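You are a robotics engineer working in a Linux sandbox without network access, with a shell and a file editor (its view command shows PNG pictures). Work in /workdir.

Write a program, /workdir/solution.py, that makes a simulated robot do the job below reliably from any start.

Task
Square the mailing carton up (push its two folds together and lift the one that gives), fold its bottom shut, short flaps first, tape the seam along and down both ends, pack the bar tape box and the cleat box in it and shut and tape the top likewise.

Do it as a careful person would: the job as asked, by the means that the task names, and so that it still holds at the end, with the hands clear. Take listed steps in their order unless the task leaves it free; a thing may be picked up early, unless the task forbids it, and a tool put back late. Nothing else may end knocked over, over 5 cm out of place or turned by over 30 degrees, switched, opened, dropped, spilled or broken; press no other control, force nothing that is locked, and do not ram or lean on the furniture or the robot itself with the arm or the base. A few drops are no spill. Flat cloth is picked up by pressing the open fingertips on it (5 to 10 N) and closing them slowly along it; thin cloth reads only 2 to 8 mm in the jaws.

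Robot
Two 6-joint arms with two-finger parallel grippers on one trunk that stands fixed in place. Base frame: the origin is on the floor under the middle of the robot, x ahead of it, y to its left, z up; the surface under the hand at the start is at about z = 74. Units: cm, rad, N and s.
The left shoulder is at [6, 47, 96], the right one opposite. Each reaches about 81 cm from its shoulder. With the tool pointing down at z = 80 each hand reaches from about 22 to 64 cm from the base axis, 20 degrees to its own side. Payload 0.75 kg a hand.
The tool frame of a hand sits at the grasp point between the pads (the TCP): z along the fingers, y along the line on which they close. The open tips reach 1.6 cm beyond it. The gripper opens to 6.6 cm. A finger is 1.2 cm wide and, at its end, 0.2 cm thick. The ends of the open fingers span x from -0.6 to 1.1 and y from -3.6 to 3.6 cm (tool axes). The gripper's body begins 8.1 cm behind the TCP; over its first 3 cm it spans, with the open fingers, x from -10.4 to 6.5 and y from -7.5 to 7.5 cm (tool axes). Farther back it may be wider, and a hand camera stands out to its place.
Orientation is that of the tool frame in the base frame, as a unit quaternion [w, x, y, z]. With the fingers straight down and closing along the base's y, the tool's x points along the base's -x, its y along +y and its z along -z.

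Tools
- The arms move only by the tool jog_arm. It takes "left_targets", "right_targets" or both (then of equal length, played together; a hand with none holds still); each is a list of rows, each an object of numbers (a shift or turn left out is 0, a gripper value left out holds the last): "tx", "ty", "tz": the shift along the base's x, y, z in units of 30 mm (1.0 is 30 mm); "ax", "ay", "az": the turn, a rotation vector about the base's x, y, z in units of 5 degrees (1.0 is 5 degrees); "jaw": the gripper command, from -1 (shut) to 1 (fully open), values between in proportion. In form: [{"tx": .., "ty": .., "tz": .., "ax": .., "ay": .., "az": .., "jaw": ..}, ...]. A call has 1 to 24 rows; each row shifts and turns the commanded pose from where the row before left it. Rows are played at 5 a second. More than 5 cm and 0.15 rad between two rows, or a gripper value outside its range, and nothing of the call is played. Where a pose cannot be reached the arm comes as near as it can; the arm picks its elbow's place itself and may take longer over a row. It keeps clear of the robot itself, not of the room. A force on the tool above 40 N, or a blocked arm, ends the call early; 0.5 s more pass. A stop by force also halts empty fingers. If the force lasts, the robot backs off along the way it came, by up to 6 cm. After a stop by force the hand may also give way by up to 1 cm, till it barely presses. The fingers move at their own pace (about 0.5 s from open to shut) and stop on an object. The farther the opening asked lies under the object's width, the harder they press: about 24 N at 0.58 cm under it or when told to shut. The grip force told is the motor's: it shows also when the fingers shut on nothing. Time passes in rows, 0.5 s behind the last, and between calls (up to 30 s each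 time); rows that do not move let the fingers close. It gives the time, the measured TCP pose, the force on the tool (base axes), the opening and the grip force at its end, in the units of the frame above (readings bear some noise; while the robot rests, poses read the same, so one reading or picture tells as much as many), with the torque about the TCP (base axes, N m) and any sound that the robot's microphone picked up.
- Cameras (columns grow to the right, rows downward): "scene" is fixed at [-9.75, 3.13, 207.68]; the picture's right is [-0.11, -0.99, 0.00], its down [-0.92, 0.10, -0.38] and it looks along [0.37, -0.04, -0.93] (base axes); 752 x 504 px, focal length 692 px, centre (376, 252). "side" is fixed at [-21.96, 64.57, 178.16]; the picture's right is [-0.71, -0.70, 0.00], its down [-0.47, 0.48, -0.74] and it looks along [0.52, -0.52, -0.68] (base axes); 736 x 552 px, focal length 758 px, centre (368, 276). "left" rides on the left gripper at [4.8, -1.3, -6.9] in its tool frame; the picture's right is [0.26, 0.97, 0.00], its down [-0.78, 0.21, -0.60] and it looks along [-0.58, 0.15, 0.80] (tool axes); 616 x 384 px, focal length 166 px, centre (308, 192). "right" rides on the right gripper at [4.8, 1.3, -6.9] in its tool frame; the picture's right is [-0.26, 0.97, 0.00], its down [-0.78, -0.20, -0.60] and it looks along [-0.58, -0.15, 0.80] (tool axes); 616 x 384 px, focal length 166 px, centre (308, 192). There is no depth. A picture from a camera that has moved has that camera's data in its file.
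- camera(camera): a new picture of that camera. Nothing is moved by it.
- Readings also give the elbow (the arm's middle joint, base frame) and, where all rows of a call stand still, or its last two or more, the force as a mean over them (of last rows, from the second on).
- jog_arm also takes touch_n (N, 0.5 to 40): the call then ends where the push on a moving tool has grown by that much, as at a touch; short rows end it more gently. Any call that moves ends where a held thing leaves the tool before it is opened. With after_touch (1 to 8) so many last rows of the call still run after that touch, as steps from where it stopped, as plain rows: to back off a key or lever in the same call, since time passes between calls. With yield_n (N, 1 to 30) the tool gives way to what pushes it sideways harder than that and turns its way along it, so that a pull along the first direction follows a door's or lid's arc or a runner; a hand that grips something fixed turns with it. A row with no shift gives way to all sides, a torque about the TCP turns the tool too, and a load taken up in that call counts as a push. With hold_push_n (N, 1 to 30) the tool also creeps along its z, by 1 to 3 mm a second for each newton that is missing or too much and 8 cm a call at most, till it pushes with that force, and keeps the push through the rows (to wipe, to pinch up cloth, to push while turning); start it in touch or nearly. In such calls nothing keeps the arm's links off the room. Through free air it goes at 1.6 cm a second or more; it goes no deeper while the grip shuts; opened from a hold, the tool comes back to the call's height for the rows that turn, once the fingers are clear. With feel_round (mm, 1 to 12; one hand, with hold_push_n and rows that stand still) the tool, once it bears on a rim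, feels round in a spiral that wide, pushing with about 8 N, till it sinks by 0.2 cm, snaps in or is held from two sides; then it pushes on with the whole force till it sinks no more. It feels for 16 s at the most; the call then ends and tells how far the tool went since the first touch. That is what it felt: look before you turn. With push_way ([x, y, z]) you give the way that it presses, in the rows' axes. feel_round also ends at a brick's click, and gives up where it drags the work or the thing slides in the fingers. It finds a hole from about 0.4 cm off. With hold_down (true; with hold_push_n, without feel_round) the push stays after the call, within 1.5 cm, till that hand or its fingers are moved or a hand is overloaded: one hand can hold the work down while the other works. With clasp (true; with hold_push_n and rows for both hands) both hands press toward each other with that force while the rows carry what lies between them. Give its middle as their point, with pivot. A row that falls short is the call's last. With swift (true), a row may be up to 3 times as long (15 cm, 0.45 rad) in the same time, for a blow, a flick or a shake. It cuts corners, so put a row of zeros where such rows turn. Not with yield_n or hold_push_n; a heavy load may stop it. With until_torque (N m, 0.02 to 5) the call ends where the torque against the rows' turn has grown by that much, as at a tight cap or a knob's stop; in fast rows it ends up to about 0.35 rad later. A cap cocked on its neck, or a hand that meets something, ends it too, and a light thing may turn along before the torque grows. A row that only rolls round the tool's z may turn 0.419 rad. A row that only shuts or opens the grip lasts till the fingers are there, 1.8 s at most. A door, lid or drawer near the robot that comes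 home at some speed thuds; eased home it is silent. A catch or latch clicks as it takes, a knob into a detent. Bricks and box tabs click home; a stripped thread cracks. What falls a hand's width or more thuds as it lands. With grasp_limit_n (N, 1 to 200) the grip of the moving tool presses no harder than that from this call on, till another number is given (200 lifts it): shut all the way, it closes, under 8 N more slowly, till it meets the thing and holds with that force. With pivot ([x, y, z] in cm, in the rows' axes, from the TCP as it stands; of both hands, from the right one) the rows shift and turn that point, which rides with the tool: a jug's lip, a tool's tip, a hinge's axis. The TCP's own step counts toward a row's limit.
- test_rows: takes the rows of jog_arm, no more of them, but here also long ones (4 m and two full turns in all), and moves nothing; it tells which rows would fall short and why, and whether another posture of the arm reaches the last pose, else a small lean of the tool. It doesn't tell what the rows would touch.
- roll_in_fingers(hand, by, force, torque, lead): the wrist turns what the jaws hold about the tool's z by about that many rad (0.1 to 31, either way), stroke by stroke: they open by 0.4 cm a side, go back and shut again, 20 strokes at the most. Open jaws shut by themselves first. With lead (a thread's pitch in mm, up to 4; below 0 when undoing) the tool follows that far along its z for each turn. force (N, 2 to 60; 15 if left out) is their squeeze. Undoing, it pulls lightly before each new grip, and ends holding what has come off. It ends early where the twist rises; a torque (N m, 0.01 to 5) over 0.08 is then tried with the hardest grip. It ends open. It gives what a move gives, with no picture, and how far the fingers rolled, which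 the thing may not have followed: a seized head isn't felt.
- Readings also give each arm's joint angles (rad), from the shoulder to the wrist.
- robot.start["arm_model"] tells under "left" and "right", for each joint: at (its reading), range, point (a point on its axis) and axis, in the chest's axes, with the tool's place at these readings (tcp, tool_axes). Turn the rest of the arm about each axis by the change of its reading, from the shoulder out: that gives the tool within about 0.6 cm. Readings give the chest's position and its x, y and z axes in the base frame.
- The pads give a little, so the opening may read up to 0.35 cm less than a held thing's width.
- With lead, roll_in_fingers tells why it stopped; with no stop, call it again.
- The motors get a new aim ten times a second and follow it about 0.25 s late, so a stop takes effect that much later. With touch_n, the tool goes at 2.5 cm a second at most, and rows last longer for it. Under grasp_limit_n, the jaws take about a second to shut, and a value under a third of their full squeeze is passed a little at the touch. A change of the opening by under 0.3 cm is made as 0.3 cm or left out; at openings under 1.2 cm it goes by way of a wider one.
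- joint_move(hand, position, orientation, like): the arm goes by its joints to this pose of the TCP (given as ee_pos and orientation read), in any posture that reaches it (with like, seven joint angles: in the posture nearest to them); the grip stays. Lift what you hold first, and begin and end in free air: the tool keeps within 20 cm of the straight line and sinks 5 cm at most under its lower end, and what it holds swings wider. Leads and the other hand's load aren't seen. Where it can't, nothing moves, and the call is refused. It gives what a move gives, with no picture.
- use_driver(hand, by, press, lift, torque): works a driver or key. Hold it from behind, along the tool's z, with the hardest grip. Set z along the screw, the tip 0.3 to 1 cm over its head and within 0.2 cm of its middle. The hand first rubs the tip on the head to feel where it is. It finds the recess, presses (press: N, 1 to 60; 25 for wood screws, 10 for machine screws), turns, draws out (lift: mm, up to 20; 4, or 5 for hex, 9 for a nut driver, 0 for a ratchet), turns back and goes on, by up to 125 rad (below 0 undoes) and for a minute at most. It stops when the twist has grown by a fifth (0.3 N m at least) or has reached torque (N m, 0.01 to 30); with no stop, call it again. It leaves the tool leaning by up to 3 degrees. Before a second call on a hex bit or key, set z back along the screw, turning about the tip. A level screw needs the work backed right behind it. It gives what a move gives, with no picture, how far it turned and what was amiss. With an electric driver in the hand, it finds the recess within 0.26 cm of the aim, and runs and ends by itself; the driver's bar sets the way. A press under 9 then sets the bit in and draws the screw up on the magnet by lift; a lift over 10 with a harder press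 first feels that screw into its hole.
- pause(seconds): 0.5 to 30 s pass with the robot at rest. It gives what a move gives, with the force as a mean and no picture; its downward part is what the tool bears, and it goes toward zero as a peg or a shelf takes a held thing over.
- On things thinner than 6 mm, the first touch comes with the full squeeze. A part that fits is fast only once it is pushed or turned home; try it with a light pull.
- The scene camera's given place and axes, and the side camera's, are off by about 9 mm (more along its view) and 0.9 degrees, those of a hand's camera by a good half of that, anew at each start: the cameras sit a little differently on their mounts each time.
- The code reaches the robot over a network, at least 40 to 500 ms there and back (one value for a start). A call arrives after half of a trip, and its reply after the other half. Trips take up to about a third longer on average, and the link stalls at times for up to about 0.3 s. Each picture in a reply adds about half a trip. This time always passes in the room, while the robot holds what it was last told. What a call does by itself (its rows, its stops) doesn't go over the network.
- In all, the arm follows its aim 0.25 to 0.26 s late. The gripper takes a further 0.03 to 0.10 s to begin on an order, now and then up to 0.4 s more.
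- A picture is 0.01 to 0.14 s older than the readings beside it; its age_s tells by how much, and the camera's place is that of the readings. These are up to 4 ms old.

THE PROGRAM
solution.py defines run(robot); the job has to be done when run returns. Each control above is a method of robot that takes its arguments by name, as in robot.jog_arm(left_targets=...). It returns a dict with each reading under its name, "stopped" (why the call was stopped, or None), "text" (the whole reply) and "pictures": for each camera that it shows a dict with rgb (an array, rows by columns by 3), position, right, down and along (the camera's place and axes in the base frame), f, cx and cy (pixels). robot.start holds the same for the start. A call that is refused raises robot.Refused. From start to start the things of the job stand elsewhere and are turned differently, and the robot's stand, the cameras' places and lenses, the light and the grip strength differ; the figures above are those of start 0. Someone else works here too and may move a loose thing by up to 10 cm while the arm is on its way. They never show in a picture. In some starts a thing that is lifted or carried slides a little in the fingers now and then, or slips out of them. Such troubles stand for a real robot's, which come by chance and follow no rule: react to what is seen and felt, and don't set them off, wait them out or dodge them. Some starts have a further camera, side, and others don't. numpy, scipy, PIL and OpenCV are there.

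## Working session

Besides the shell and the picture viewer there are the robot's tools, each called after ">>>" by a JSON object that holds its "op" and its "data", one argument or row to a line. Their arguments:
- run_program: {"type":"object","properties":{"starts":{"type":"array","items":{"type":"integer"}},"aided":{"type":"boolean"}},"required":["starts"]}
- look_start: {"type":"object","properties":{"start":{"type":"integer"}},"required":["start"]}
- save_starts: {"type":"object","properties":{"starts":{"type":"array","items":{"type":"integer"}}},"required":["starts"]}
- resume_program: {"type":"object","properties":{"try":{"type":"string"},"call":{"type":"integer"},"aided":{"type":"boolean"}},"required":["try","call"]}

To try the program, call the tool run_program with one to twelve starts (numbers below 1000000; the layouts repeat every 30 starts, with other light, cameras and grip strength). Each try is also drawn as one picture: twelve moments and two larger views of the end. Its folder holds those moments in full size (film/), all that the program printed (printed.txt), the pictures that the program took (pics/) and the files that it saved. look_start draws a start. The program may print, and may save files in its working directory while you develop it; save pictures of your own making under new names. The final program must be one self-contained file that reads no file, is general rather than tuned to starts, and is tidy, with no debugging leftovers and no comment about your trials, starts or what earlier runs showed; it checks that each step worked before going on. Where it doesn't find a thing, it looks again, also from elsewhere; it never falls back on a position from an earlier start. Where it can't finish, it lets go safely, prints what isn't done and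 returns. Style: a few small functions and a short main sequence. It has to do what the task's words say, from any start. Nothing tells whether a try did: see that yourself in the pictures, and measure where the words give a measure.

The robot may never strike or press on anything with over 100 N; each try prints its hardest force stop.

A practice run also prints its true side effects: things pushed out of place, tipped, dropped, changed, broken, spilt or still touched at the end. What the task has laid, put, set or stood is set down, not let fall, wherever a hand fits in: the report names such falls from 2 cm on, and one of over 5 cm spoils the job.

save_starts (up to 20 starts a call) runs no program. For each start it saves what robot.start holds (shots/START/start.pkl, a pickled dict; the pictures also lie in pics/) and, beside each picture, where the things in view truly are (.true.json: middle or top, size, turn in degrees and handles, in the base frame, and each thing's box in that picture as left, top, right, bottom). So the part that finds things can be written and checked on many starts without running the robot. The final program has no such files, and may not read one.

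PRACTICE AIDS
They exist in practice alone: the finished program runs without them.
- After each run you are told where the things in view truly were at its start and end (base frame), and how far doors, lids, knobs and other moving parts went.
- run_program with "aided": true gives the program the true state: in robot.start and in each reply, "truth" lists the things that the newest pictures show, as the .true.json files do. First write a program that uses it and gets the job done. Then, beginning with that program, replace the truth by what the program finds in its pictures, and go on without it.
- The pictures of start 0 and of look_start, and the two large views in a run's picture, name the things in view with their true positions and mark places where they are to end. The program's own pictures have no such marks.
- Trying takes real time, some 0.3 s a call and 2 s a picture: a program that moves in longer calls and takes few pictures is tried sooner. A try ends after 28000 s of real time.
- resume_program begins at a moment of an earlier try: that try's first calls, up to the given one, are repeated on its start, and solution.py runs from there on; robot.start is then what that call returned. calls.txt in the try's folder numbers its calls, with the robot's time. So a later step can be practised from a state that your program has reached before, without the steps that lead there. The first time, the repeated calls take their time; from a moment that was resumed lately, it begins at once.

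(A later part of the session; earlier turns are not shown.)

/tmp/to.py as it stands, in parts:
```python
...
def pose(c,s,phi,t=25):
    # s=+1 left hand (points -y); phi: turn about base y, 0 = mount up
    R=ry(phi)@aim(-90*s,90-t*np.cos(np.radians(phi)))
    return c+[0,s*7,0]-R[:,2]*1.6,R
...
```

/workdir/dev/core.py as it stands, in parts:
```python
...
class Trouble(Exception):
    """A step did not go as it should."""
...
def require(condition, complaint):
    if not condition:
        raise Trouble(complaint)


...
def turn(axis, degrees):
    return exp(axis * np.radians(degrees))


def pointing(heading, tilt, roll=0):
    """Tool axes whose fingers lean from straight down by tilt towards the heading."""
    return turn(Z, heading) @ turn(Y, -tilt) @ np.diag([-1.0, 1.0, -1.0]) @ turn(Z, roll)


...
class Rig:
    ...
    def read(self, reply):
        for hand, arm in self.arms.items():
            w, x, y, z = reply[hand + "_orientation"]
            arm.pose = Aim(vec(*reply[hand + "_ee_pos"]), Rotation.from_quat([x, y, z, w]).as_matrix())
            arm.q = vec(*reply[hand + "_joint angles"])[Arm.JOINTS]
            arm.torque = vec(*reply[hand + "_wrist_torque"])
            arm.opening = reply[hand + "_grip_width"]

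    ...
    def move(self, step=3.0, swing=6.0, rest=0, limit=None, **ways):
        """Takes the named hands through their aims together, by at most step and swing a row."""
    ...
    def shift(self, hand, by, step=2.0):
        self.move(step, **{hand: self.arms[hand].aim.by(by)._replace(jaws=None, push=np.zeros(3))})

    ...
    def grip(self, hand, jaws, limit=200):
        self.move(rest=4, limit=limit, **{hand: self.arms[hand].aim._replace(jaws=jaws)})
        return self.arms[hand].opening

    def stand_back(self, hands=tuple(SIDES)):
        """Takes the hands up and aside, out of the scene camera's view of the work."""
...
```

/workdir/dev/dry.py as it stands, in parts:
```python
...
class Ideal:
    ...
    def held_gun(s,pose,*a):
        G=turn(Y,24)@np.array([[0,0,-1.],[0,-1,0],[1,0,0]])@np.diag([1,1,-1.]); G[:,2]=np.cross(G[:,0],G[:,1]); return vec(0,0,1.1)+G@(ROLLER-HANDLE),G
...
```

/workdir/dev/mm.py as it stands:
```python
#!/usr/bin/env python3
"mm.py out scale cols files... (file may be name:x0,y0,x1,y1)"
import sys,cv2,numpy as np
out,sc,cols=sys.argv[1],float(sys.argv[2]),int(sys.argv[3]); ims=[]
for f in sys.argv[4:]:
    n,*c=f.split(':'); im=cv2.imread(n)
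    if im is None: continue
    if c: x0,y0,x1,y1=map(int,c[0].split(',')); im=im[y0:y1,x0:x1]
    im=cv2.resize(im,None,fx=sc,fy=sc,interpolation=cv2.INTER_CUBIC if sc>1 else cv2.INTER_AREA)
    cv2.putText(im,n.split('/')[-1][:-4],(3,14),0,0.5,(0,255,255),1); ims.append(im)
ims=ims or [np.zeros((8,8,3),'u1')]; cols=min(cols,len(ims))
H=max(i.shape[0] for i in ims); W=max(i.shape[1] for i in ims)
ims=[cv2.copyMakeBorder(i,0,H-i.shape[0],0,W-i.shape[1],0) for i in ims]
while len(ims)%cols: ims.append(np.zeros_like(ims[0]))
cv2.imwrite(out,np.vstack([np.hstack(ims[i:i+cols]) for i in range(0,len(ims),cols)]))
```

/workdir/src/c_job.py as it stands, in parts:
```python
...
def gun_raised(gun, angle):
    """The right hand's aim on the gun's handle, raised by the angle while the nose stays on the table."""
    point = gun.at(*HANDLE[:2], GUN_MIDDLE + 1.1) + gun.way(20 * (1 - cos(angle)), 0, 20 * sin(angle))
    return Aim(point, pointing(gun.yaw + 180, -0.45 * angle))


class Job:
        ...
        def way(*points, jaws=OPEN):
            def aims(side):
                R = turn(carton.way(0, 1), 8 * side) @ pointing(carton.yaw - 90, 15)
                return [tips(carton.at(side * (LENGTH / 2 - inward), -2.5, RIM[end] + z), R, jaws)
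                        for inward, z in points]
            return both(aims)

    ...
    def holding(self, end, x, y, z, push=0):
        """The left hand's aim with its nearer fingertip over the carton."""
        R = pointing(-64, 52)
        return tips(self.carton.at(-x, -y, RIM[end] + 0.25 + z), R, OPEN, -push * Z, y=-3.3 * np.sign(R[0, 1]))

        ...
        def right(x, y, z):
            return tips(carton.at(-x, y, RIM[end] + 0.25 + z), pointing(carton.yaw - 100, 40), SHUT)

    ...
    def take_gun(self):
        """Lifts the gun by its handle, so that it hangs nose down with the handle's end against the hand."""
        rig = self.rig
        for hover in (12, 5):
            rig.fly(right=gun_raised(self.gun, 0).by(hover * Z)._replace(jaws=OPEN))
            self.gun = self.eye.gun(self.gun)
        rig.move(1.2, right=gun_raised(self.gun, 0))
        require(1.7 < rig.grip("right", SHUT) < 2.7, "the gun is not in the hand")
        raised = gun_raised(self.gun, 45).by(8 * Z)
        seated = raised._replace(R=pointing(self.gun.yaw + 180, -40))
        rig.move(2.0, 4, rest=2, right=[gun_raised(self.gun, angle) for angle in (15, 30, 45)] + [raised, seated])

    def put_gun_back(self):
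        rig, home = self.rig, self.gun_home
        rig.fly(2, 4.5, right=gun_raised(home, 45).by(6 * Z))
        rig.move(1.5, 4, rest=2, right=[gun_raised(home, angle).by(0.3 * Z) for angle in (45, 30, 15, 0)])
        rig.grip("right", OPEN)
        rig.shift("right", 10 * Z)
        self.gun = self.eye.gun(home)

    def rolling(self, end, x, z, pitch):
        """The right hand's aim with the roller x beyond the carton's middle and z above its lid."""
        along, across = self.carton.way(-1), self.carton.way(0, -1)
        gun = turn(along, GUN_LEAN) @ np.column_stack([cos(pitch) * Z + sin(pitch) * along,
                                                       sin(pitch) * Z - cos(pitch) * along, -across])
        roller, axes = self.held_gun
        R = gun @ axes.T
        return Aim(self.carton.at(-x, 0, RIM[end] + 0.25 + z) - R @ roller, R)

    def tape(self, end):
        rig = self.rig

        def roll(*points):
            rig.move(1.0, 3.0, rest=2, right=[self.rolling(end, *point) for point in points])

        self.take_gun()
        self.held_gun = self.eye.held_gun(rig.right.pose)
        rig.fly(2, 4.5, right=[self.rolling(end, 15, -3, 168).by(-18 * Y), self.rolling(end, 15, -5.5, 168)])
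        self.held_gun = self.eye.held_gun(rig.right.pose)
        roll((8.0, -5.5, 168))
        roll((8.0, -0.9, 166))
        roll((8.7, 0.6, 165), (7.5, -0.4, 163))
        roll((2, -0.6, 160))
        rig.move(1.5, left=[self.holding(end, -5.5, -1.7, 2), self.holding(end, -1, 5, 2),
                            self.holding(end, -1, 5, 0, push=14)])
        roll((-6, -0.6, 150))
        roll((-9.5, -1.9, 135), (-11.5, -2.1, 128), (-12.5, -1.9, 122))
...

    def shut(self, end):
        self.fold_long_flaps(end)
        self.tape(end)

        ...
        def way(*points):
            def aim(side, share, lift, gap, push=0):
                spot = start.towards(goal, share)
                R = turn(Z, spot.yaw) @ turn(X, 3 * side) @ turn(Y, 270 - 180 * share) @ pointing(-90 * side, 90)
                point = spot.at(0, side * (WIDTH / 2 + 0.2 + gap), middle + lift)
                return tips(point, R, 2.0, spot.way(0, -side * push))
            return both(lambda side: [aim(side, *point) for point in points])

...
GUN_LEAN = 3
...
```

View /workdir/m.png

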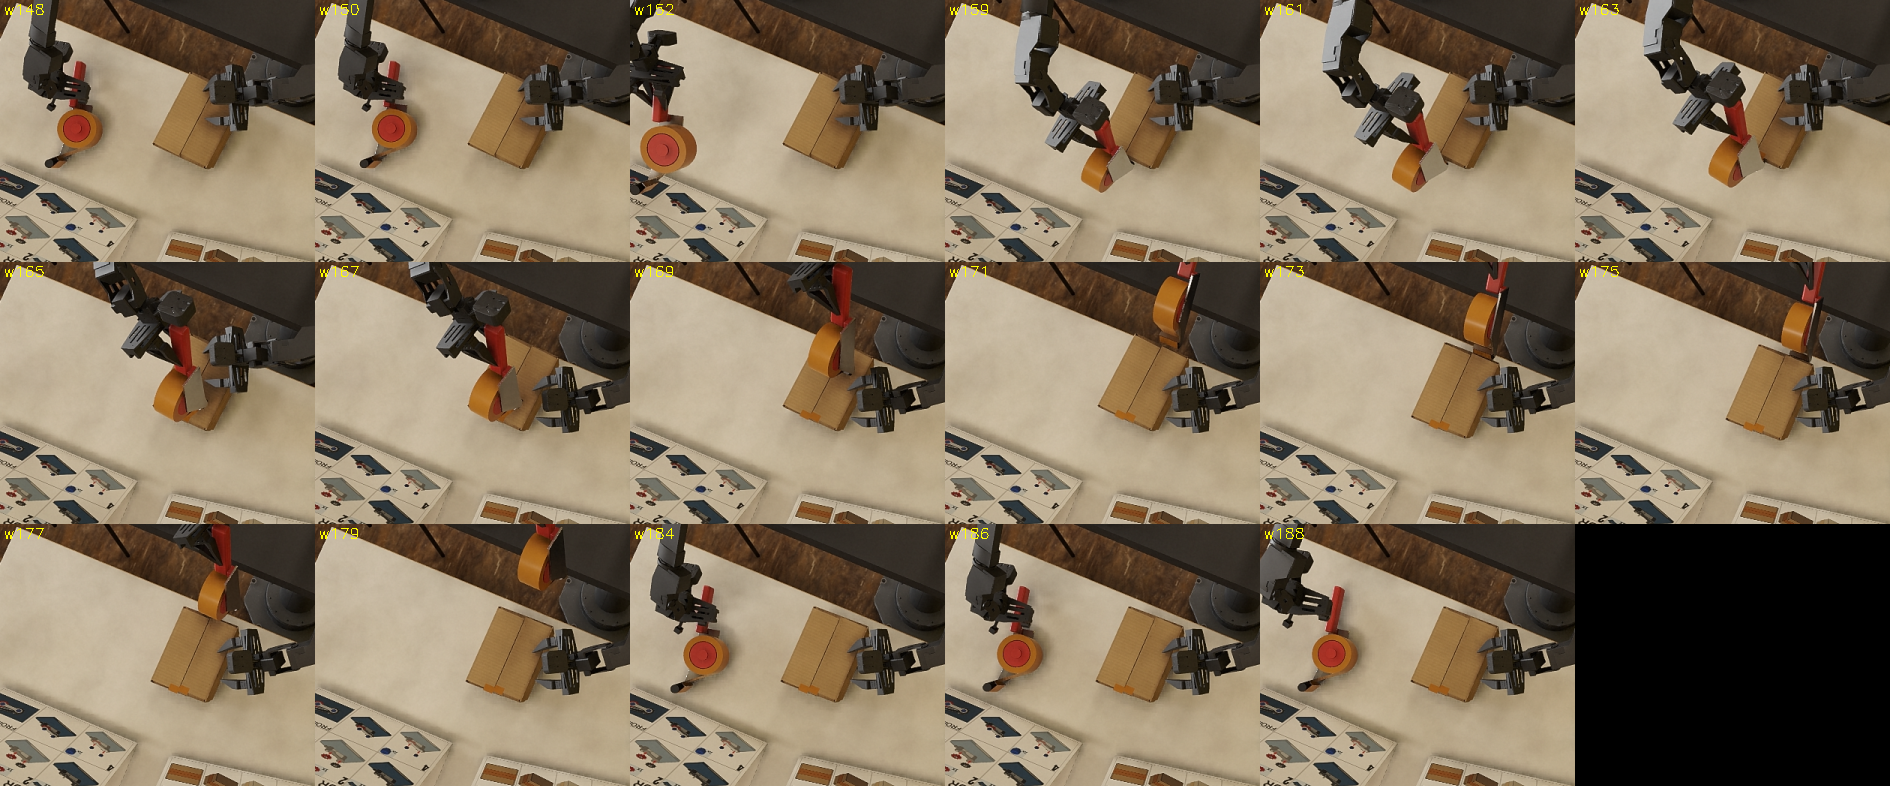

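```bash
cd /workdir; d=runs/065_start1; python3 dev/mm.py m.png 3 3 $d/w163.png:220,190,420,350 $d/w165.png:220,190,420,350 $d/w167.png:220,190,420,350 $d/w169.png:240,130,440,290 $d/w171.png:240,130,440,290 $d/192_shut.png:240,130,440,330; ls $d/pics | head -50 | tr '\n' ' '
```

```text
180_scene.json 180_scene.png 183_right.json 183_right.png 185_right.json 185_right.png 187_scene.json 187_scene.png 189_scene.json 189_scene.png 191_scene.json 191_scene.png 192_scene.json 192_scene.png 196_scene.json 196_scene.png 198_scene.json 198_scene.png 200_scene.json 200_scene.png 202_scene.json 202_scene.png 204_scene.json 204_scene.png 206_scene.json 206_scene.png 208_scene.json 208_scene.png 210_scene.json 210_scene.png 212_scene.json 212_scene.png 214_scene.json 214_scene.png 216_scene.json 216_scene.png 218_scene.json 218_scene.png 223_scene.json 223_scene.png 225_scene.json 225_scene.png 227_scene.json 227_scene.png 228_right.json 228_right.png 231_scene.json 231_scene.png 
```

View /workdir/m.png

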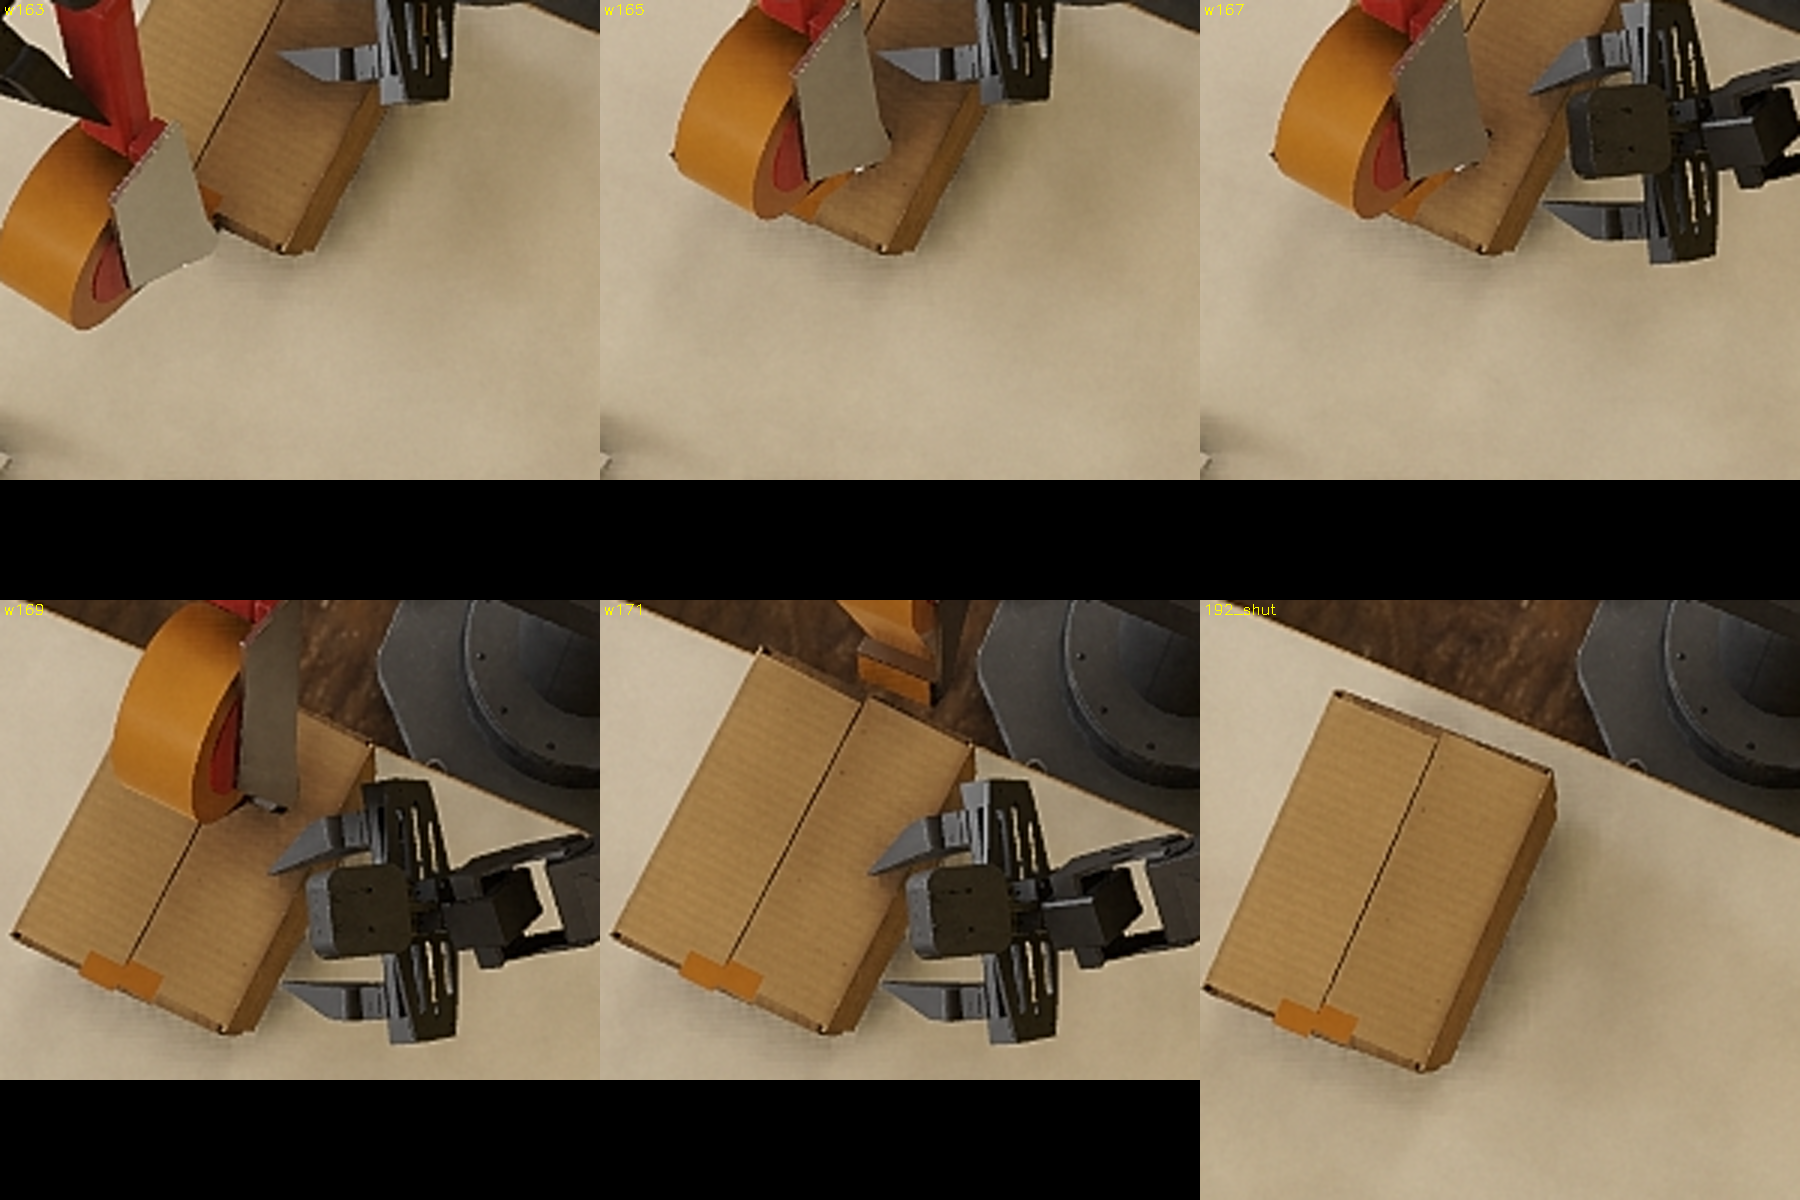

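```bash
cd /workdir; python3 - <<'E'
s=open('src/c_job.py').read()
a=s.index("        rig.move(1.2, right=gun_raised(self.gun, 0))"); b=s.index("    def shut(self, end):")
s=s[:a]+'''        rig.move(1.2, right=gun_raised(self.gun, 0))
        require(1.7 < rig.grip("right", SHUT, limit=11) < 2.8, "the gun is not in the hand")
        raised = gun_raised(self.gun, 45).by(2 * Z)
        seated = raised._replace(R=pointing(self.gun.yaw + 180, -30))
        rig.move(1.5, 4, rest=2, right=[gun_raised(self.gun, angle) for angle in (15, 30, 45)] + [raised, seated])
        rig.grip("right", SHUT)
        rig.shift("right", 8 * Z)

    def put_gun_back(self):
        rig, home = self.rig, self.gun_home
        rig.fly(2, 4.5, right=gun_raised(home, 45).by(6 * Z))
        rig.move(1.5, 4, right=gun_raised(home, 35))
        rig.move(1.5, 4, rest=2, limit=11, right=[gun_raised(home, 18), gun_raised(home, 0).by(-0.3 * Z)])
        rig.grip("right", OPEN)
        rig.shift("right", 10 * Z)
        self.gun = self.eye.gun(home)

    def rolling(self, end, x, z, pitch, push=0):
        """The right hand's aim with the roller x beyond the carton's middle and z above its lid."""
        along, across = self.carton.way(-1), self.carton.way(0, -1)
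        gun = turn(along, GUN_LEAN) @ np.column_stack([cos(pitch) * Z + sin(pitch) * along,
                                                       sin(pitch) * Z - cos(pitch) * along, -across])
        roller, axes = self.held_gun
        R = gun @ axes.T
        return Aim(self.carton.at(-x, 0, RIM[end] + 0.25 + z) - R @ roller, R, push=-push * Z)

    def meet_wall(self, end, x, z, pitch):
        """Moves the roller in from x till the wrist feels it press on the end wall; tells the x aimed at."""
        rig = self.rig
        rig.move(1.0, 3.0, rest=2, right=self.rolling(end, x, z, pitch))
        free = rig.right.torque
        for x in x - np.sign(x) * np.arange(2.0, 10.0, 0.7):
            rig.move(0.7, rest=1, right=self.rolling(end, x, z, pitch))
            if abs((rig.right.torque - free) @ self.carton.way(0, 1)) > 0.045 * (rig.right.pose.p[2] - TABLE - RIM[end] - z) + 0.1:
                return x
        raise Trouble("the roller does not meet the end wall")

    def tape(self, end):
        rig = self.rig

        def roll(*points):
            rig.move(1.0, 3.0, rest=2, right=[self.rolling(end, *point) for point in points])

        self.take_gun()
        self.held_gun = self.eye.held_gun(rig.right.pose)
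        rig.fly(2, 4.5, right=[self.rolling(end, 15, -3, 168).by(-18 * Y), self.rolling(end, 15, -3, 168)])
        self.held_gun = self.eye.held_gun(rig.right.pose)
        x = self.meet_wall(end, 14.5, -5.5, 168)
        roll((x, -0.5, 168))
        roll((x + 1, 1.0, 168), (8.5, 1.2, 166, 10))
        roll((2.5, 1.2, 165, 10))
        rig.move(1.5, left=[self.holding(end, -5.5, -1.7, 2), self.holding(end, -1, 5, 2),
                            self.holding(end, -1, 5, 0, push=17)])
        roll((-4, 1.2, 163, 10))
        roll((-9, 1.2, 160, 10))
        roll((-9, 1.5, 160), (-12, 2, 140), (-14.5, -1, 122))
        x = self.meet_wall(end, -14.5, -2.5, 122)
        roll((x, -5.7, 122))
        roll((-10, -6, 140), (-12, -6, 155))
        roll((-18, -3, 155), (-18, 5, 160))
        self.put_gun_back()
        rig.stand_back()
        self.carton = self.eye.shut(self.carton, end)

'''+s[b:]
open('src/c_job.py','w').write(s)
E
dev/prep from=064:tape1 to=over watch=tape1
```

```text
resume 064_start1 call 141
```

>>> {"op": "resume_program", "data": {
  "try": "064_start1",
  "call": 141,
  "aided": true
}}

```text
start 1: the program ran to its end; ended at 427 s after 80 calls; force stops 0; side effects: none; picture: runs/066_start1/film.png
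truly, at the start (base frame, cm): mailing carton middle [45.1, -15.7, 74.2], turned -55.0 degrees; bar tape box middle [57.0, 7.0, 76.5], turned -90.0 degrees; mailing carton inside top [41.4, -18.3, 81.3], turned -55.0 degrees; cleat box middle [42.5, 4.6, 75.5], turned -46.0 degrees; mailing carton back bottom flap middle [46.1, -32.2, 75.1], turned to 0.0 degrees (shut 90.0, open 0.0); mailing carton back wall middle [53.2, -27.2, 75.1], turned to 178.0 degrees (shut 90.0, open 0.0); mailing carton front bottom flap middle [38.0, -20.7, 74.2], turned to 0.0 degrees (shut 90.0, open 0.0); mailing carton left bottom flap middle [36.6, -18.0, 74.8], turned to 0.0 degrees (shut 90.0, open 0.0); mailing carton left wall middle [43.3, -13.3, 74.8], turned to 2.0 degrees (shut 90.0, open 0.0); mailing carton back top flap middle [60.2, -22.2, 75.1], turned to 0.0 degrees (shut 90.0, open 0.0); red tape gun middle [53.7, -53.2, 76.9], turned 15.0 degrees; mailing carton front top flap middle [52.1, -10.8, 74.2], turned to 0.0 degrees (shut 90.0, open 0.0); mailing carton left top flap middle [50.1, -8.5, 74.8], turned to 0.0 degrees (shut 90.0, open 0.0)
truly, at the end (base frame, cm): mailing carton middle [40.8, -26.9, 86.1], turned -7.0 degrees; bar tape box middle [52.6, 27.1, 76.5], turned -89.0 degrees; mailing carton inside top [41.6, -19.7, 90.6], turned -7.0 degrees; cleat box middle [35.4, 27.0, 75.5], turned -89.0 degrees; mailing carton front bottom flap middle [41.2, -23.3, 91.3], turned to 89.3 degrees (shut 90.0, open 0.0); mailing carton left bottom flap middle [35.1, -19.0, 90.7], turned to 91.5 degrees (shut 90.0, open 0.0); mailing carton left wall middle [31.6, -18.6, 86.1], turned to 89.1 degrees (shut 90.0, open 0.0); mailing carton back bottom flap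 middle [42.2, -16.2, 91.2], turned to 90.5 degrees (shut 90.0, open 0.0); mailing carton right bottom flap middle [48.3, -20.5, 90.7], turned to 92.4 degrees (shut 90.0, open 0.0); mailing carton front top flap middle [40.8, -26.8, 77.5], turned to 1.0 degrees (shut 90.0, open 0.0); mailing carton right wall middle [51.8, -20.9, 86.1], turned to 89.1 degrees (shut 90.0, open 0.0); mailing carton left top flap middle [31.6, -18.6, 77.9], turned to 0.0 degrees (shut 90.0, open 0.0); mailing carton back wall middle [42.6, -12.6, 86.1], turned to 90.9 degrees (shut 90.0, open 0.0); red tape gun middle [54.2, -53.8, 76.9], turned 13.0 degrees; mailing carton back top flap middle [42.6, -12.7, 77.5], turned to 0.6 degrees (shut 90.0, open 0.0)
truly, parts that move: mailing carton back bottom flap turns from 90 (shut) to 0 (open) degrees: 0 at the start, 0 to 90.5 on the way, 90.5 at the end; mailing carton back wall turns from 90 (shut) to 0 (open) degrees: 178 at the start, 87.4 to 178 on the way, 90.9 at the end; mailing carton front bottom flap turns from 90 (shut) to 0 (open) degrees: 0 at the start, 0 to 89.4 on the way, 89.3 at the end; mailing carton left bottom flap turns from 90 (shut) to 0 (open) degrees: 0 at the start, 0 to 92.1 on the way, 91.5 at the end; mailing carton left wall turns from 90 (shut) to 0 (open) degrees: 2 at the start, 2 to 92.6 on the way, 89.1 at the end; mailing carton back top flap turns from 90 (shut) to 0 (open) degrees: 0 at the start, -0.1 to 1.3 on the way, 0.6 at the end; mailing carton front top flap turns from 90 (shut) to 0 (open) degrees: 0 at the start, 0 to 1.6 on the way, 1 at the end; mailing carton left top flap turns from 90 (shut) to 0 (open) degrees: 0 at the start, 0 to 0 on the way, 0 at the end
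```

```bash
cd /workdir; d=$(dev/last); sed 's/ *$//' $d/log.txt | cut -c1-200 | awk '/^#/{printf "%s",$0;next}{sub(/^ +/," ");print}'; python3 dev/mm.py m.png 0.9 7 $(for i in $(ls $d/w*.png | tail -n +4) $d/*shut.png; do echo $i:170,70,460,380; done)
```

```text
== tape1 141 t 286.3 real 0
 see 144 gun (53.7, -53.2, 15.0)
 see 146 gun (53.7, -53.2, 15.0)
#147 take_gun:589 R [ 48.8 -56.3  77.9] d[-0.1  0.  -0.1] F[1. 0. 4.] T[ 0.07  0.07 -0.12] w6.6 box [42.5, -26.6, 86.1] yaw -4 tilt 90 wall 92.6 b:90,91,89,90 t:0,0,2,-0
#149 take_gun:590 R [ 48.7 -56.2  77.7] d[-0.2  0.  -0.3] F[-3.  1.  2.] T[-0.25 -0.11 -0.02] w2.24 roller [ 28.2 -33.  -14.5] u 90 lean 19 beta 90 play -0 (42.8, -19.5, 176.0)
#151 take_gun:593 R [ 54.5 -54.8  92.7] d[-0.  -0.1 -1.4] F[11. -2. -5.] T[-0.12  0.46  0.02] w2.18 roller [ 31.5 -32.3 -10.2] u 125 lean 15 beta 28 play 1 (42.8, -19.5, 176.0)
#153 take_gun:594 R [ 54.4 -54.8  92.7] d[-0.1 -0.  -1.4] F[ 7. -0. -6.] T[-0.23  0.2  -0.06] w2.16 roller [ 31.4 -32.3 -10.2] u 125 lean 15 beta 27 play 1 (42.8, -19.5, 176.0)
#155 take_gun:595 R [ 54.7 -55.  100.6] d[ 0.2 -0.2 -1.6] F[ 2.  0. -9.] T[-0.18  0.17  0.05] w2.16 roller [ 31.5 -32.2  -2.5] u 126 lean 16 beta 27 play 1 (42.8, -19.5, 176.0)
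 held: roller [ 9.5   3.59 18.23] beta 28 play 1
 held: roller [ 9.17  3.52 18.42] beta 27 play 1
#162 meet_wall:618 R [ 56.3 -21.5 106.1] d[ 0.2 -0.  -0.6] F[17.  5. -1.] T[-0.01  0.3   0.17] w2.16 roller [14.5 -0.2 -6.2] u 168 lean 2 beta 27 play 1 (42.8, -19.5, 176.0)
#164 meet_wall:621 R [ 54.3 -21.5 106.2] d[ 0.2 -0.1 -0.5] F[15.  4. -1.] T[-0.01  0.3   0.09] w2.16 roller [12.6 -0.  -6.1] u 168 lean 3 beta 26 play 1 (42.8, -19.5, 176.0)
#166 meet_wall:621 R [ 53.6 -21.4 106.3] d[ 0.2 -0.1 -0.5] F[13.  4. -1.] T[-0.01  0.28  0.15] w2.16 roller [11.9 -0.2 -6. ] u 168 lean 2 beta 27 play 1 (42.8, -19.5, 176.0)
#168 meet_wall:621 R [ 53.1 -21.6 106.4] d[ 0.4 -0.4 -0.3] F[15.  4. -2.] T[0.01 0.02 0.08] w2.16 roller [11.6 -0.4 -5.8] u 168 lean 2 beta 27 play 1 (42.8, -19.5, 176.0)
#170 meet_wall:621 R [ 52.8 -21.9 106.7] d[ 0.8 -0.7 -0. ] F[16.  4. -1.] T[ 0.1  -0.41  0.  ] w2.16 roller [11.6 -0.7 -5.5] u 167 lean 3 beta 27 play 1 (42.8, -19.5, 176.0)
#172 meet_wall:621 R [ 52.4 -22.1 106.8] d[ 1.1 -1.   0.1] F[17.  4. -0.] T[ 0.07 -0.75 -0.02] w2.16 roller [11.8 -0.6 -5.3] u 165 lean 3 beta 26 play -1 (42.8, -19.5, 175.0)
#174 meet_wall:621 R [ 51.7 -22.3 106.8] d[ 1.1 -1.2  0.1] F[16.  2. -2.] T[-0.02 -0.78 -0.05] w2.18 roller [11.8 -0.6 -5.3] u 164 lean 3 beta 27 play -1 (42.5, -19.6, 174.0)
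#176 tape:637 R [ 51.3 -21.9 112.3] d[ 0.7 -0.8  0.6] F[-7. -5. -8.] T[-0.05 -0.52  0.1 ] w2.18 roller [11.3 -0.2  0.1] u 164 lean 3 beta 26 play -1 (42.5, -19.6, 174.0)
#178 tape:638 R [ 50.6 -22.  112.6] d[ 1.2 -1.  -0.8] F[15.  3.  6.] T[ 0.07 -0.65  0.09] w2.18 roller [11.3 -0.8  0.4] u 162 lean 2 beta 26 play -2 (42.5, -19.6, 174.0)
#180 tape:639 R [ 43.4 -21.  113.3] d[ 0.4 -0.4 -0.1] F[8. 3. 7.] T[-0.18 -0.24  0.13] w2.18 roller [ 5.9 -0.5  1.3] u 161 lean 2 beta 28 play -2 (41.1, -19.7, 172.0)
#182 tape:640 L [ 44.8 -11.9  92.2] d[ 0.2 -0.1 -0.2] F[-6.  9. 22.] T[-0.45  0.65 -0.02] w6.6 box [40.0, -26.8, 86.1] yaw -8 tilt 90 wall 89.1 b:92,93,89,90 t:0,0,1,0
#184 tape:642 R [ 36.1 -20.4 113.2] d[ 0.3 -0.3 -0.1] F[8. 3. 3.] T[-0.06  0.04  0.11] w2.18 roller [-1.1 -1.   1.3] u 160 lean 1 beta 28 play -2 (41.1, -19.7, 172.0)
#186 tape:643 R [ 29.8 -19.8 113. ] d[ 0.  -0.2 -0.1] F[6. 4. 2.] T[-0.07  0.19  0.11] w2.18 roller [-6.7 -1.4  1.3] u 158 lean 1 beta 28 play -1 (41.1, -19.7, 172.0)
#189 tape:644 R [ 12.5 -18.3 105.3] d[-0.1 -0.2  1.2] F[ 1.  1. -1.] T[-0.09  0.51  0.1 ] w2.16 roller [-12.6  -1.7   0.5] u 120 lean 2 beta 29 play 1 (41.1, -19.7, 172.0)
#191 meet_wall:618 R [ 12.5 -18.4 103.8] d[-0.  -0.3  1.2] F[1. 0. 0.] T[-0.14  0.36 -0.13] w2.16 roller [-12.7  -1.8  -1.2] u 121 lean 2 beta 29 play 2 (41.1, -19.7, 172.0)
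#193 meet_wall:621 R [ 14.  -18.3 103.8] d[-0.5 -0.1  1.2] F[-7.  5. -5.] T[ 0.08  0.78 -0.24] w2.16 roller [-11.6  -1.1  -1.7] u 123 lean 3 beta 29 play 3 (41.1, -19.7, 172.0)
#195 meet_wall:621 R [ 14.5 -18.3 103.8] d[-0.7 -0.   1.2] F[-9.  5. -4.] T[ 0.13  1.03 -0.3 ] w2.18 roller [-11.6  -0.8  -2.2] u 125 lean 4 beta 28 play 4 (41.1, -19.7, 172.0)
#197 meet_wall:621 R [ 15.1 -18.3 103.7] d[-0.8 -0.   1.1] F[-8.  5. -4.] T[ 0.09  1.08 -0.29] w2.24 roller [-11.6  -0.4  -2.8] u 127 lean 5 beta 27 play 6 (41.1, -19.7, 172.0)
#199 meet_wall:621 R [ 15.4 -18.1 103.6] d[-1.2  0.2  1. ] F[-12.   5.  -4.] T[ 0.05  1.51 -0.37] w2.24 roller [-11.7   0.1  -3.2] u 128 lean 5 beta 27 play 7 (41.2, -19.7, 172.0)
#201 tape:646 R [ 15.5 -18.2 100.5] d[-1.1  0.1  1.1] F[-8.  1.  1.] T[-0.03  1.29 -0.19] w2.26 roller [-11.7  -0.   -6.2] u 128 lean 4 beta 28 play 7 (41.5, -19.8, 173.0)
#203 tape:647 R [ 24.3 -19.  106.5] d[-0.7  0.3  1. ] F[-6. -3. -5.] T[ 0.06  0.38 -0.13] w2.26 roller [-13.5  -0.5  -5.5] u 160 lean 2 beta 29 play 7 (41.7, -19.8, 173.0)
#205 tape:648 R [ 20.6 -18.7 117.7] d[-0.2  0.3  0.9] F[ -3.  -4. -10.] T[ 0.15  0.13 -0.1 ] w2.24 roller [-18.7  -0.7   5.5] u 164 lean 2 beta 28 play 6 (41.7, -19.8, 173.0)
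#210 put_gun_back:600 R [ 52.6 -55.4  90.5] d[ 0.3 -0.   1. ] F[-1.  0.  4.] T[-0.1  -0.26 -0.08] w2.18 roller [ 31.1 -32.2 -14.7] u 133 lean 14 beta 31 play 2 (41.7, -19.8, 173.0)
#212 put_gun_back:601 R [ 48.7 -56.5  78.6] d[-0.2 -0.2  0.9] F[-7.  1.  1.] T[-0.11 -0.06  0.  ] w2.18 roller [ 31.5 -32.1 -14.4] u 91 lean 19 beta 88 play 2 (41.7, -19.8, 173.0)
#214 put_gun_back:602 R [ 48.9 -56.3  78.7] d[0. 0. 1.] F[-7.  2.  1.] T[-0.06 -0.07  0.06] w6.6 box [40.8, -26.9, 86.1] yaw -7 tilt 90 wall 89.1 b:92,92,89,90 t:0,0,1,1
#216 put_gun_back:603 R [ 49.  -56.3  88.4] d[ 0.1 -0.   0.7] F[ 0. -0. -5.] T[ 0.06 -0.09 -0.03] w6.6 box [40.8, -26.9, 86.1] yaw -7 tilt 90 wall 89.1 b:92,92,89,90 t:0,0,1,1
 see 218 gun (54.2, -53.8, 13.0)
 see 221 shut (41.7, -19.8, 173.0) box [40.8, -26.9, 86.1] yaw -7 tilt 90 wall 89.1 b:92,92,89,90 t:0,0,1,1
end 221 real 212
```

View /workdir/m.png

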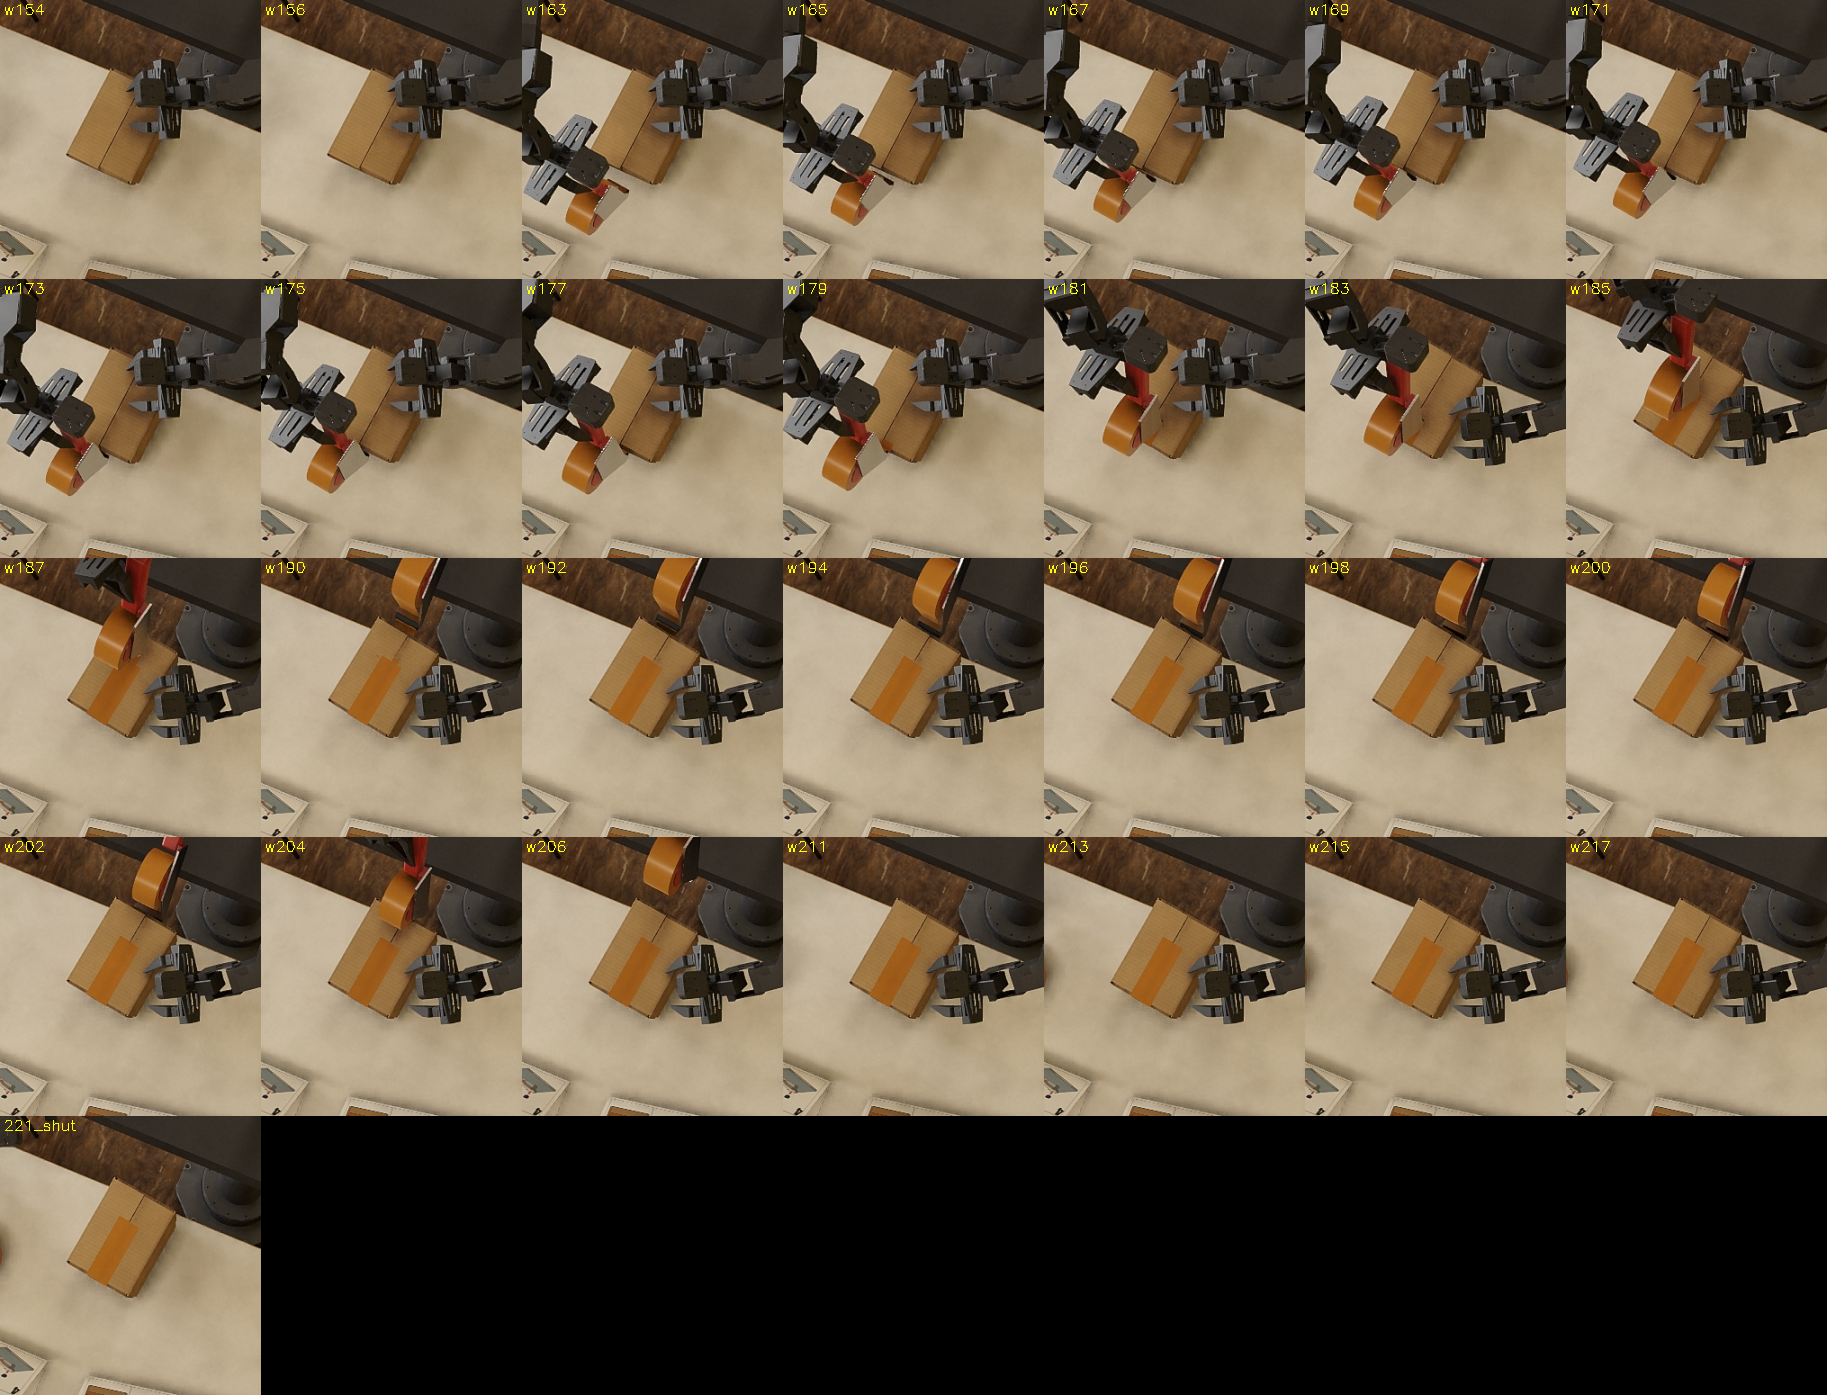

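```bash
cd /workdir; d=runs/066_start1; python3 - <<'E'
import cv2
im=cv2.imread('/workdir/runs/066_start1/film.png'); print(im.shape)
h=im.shape[0]; cv2.imwrite('/workdir/f.png',im[int(h*0.55):])
E
python3 dev/mm.py m.png 3.2 4 $d/w187.png:260,150,400,290 $d/w190.png:260,120,400,260 $d/w192.png:260,120,400,260 $d/w200.png:260,120,400,260; grep -n -i "tape\|strip" $d/printed.txt | head
```

```text
(1000, 1280, 3)
```

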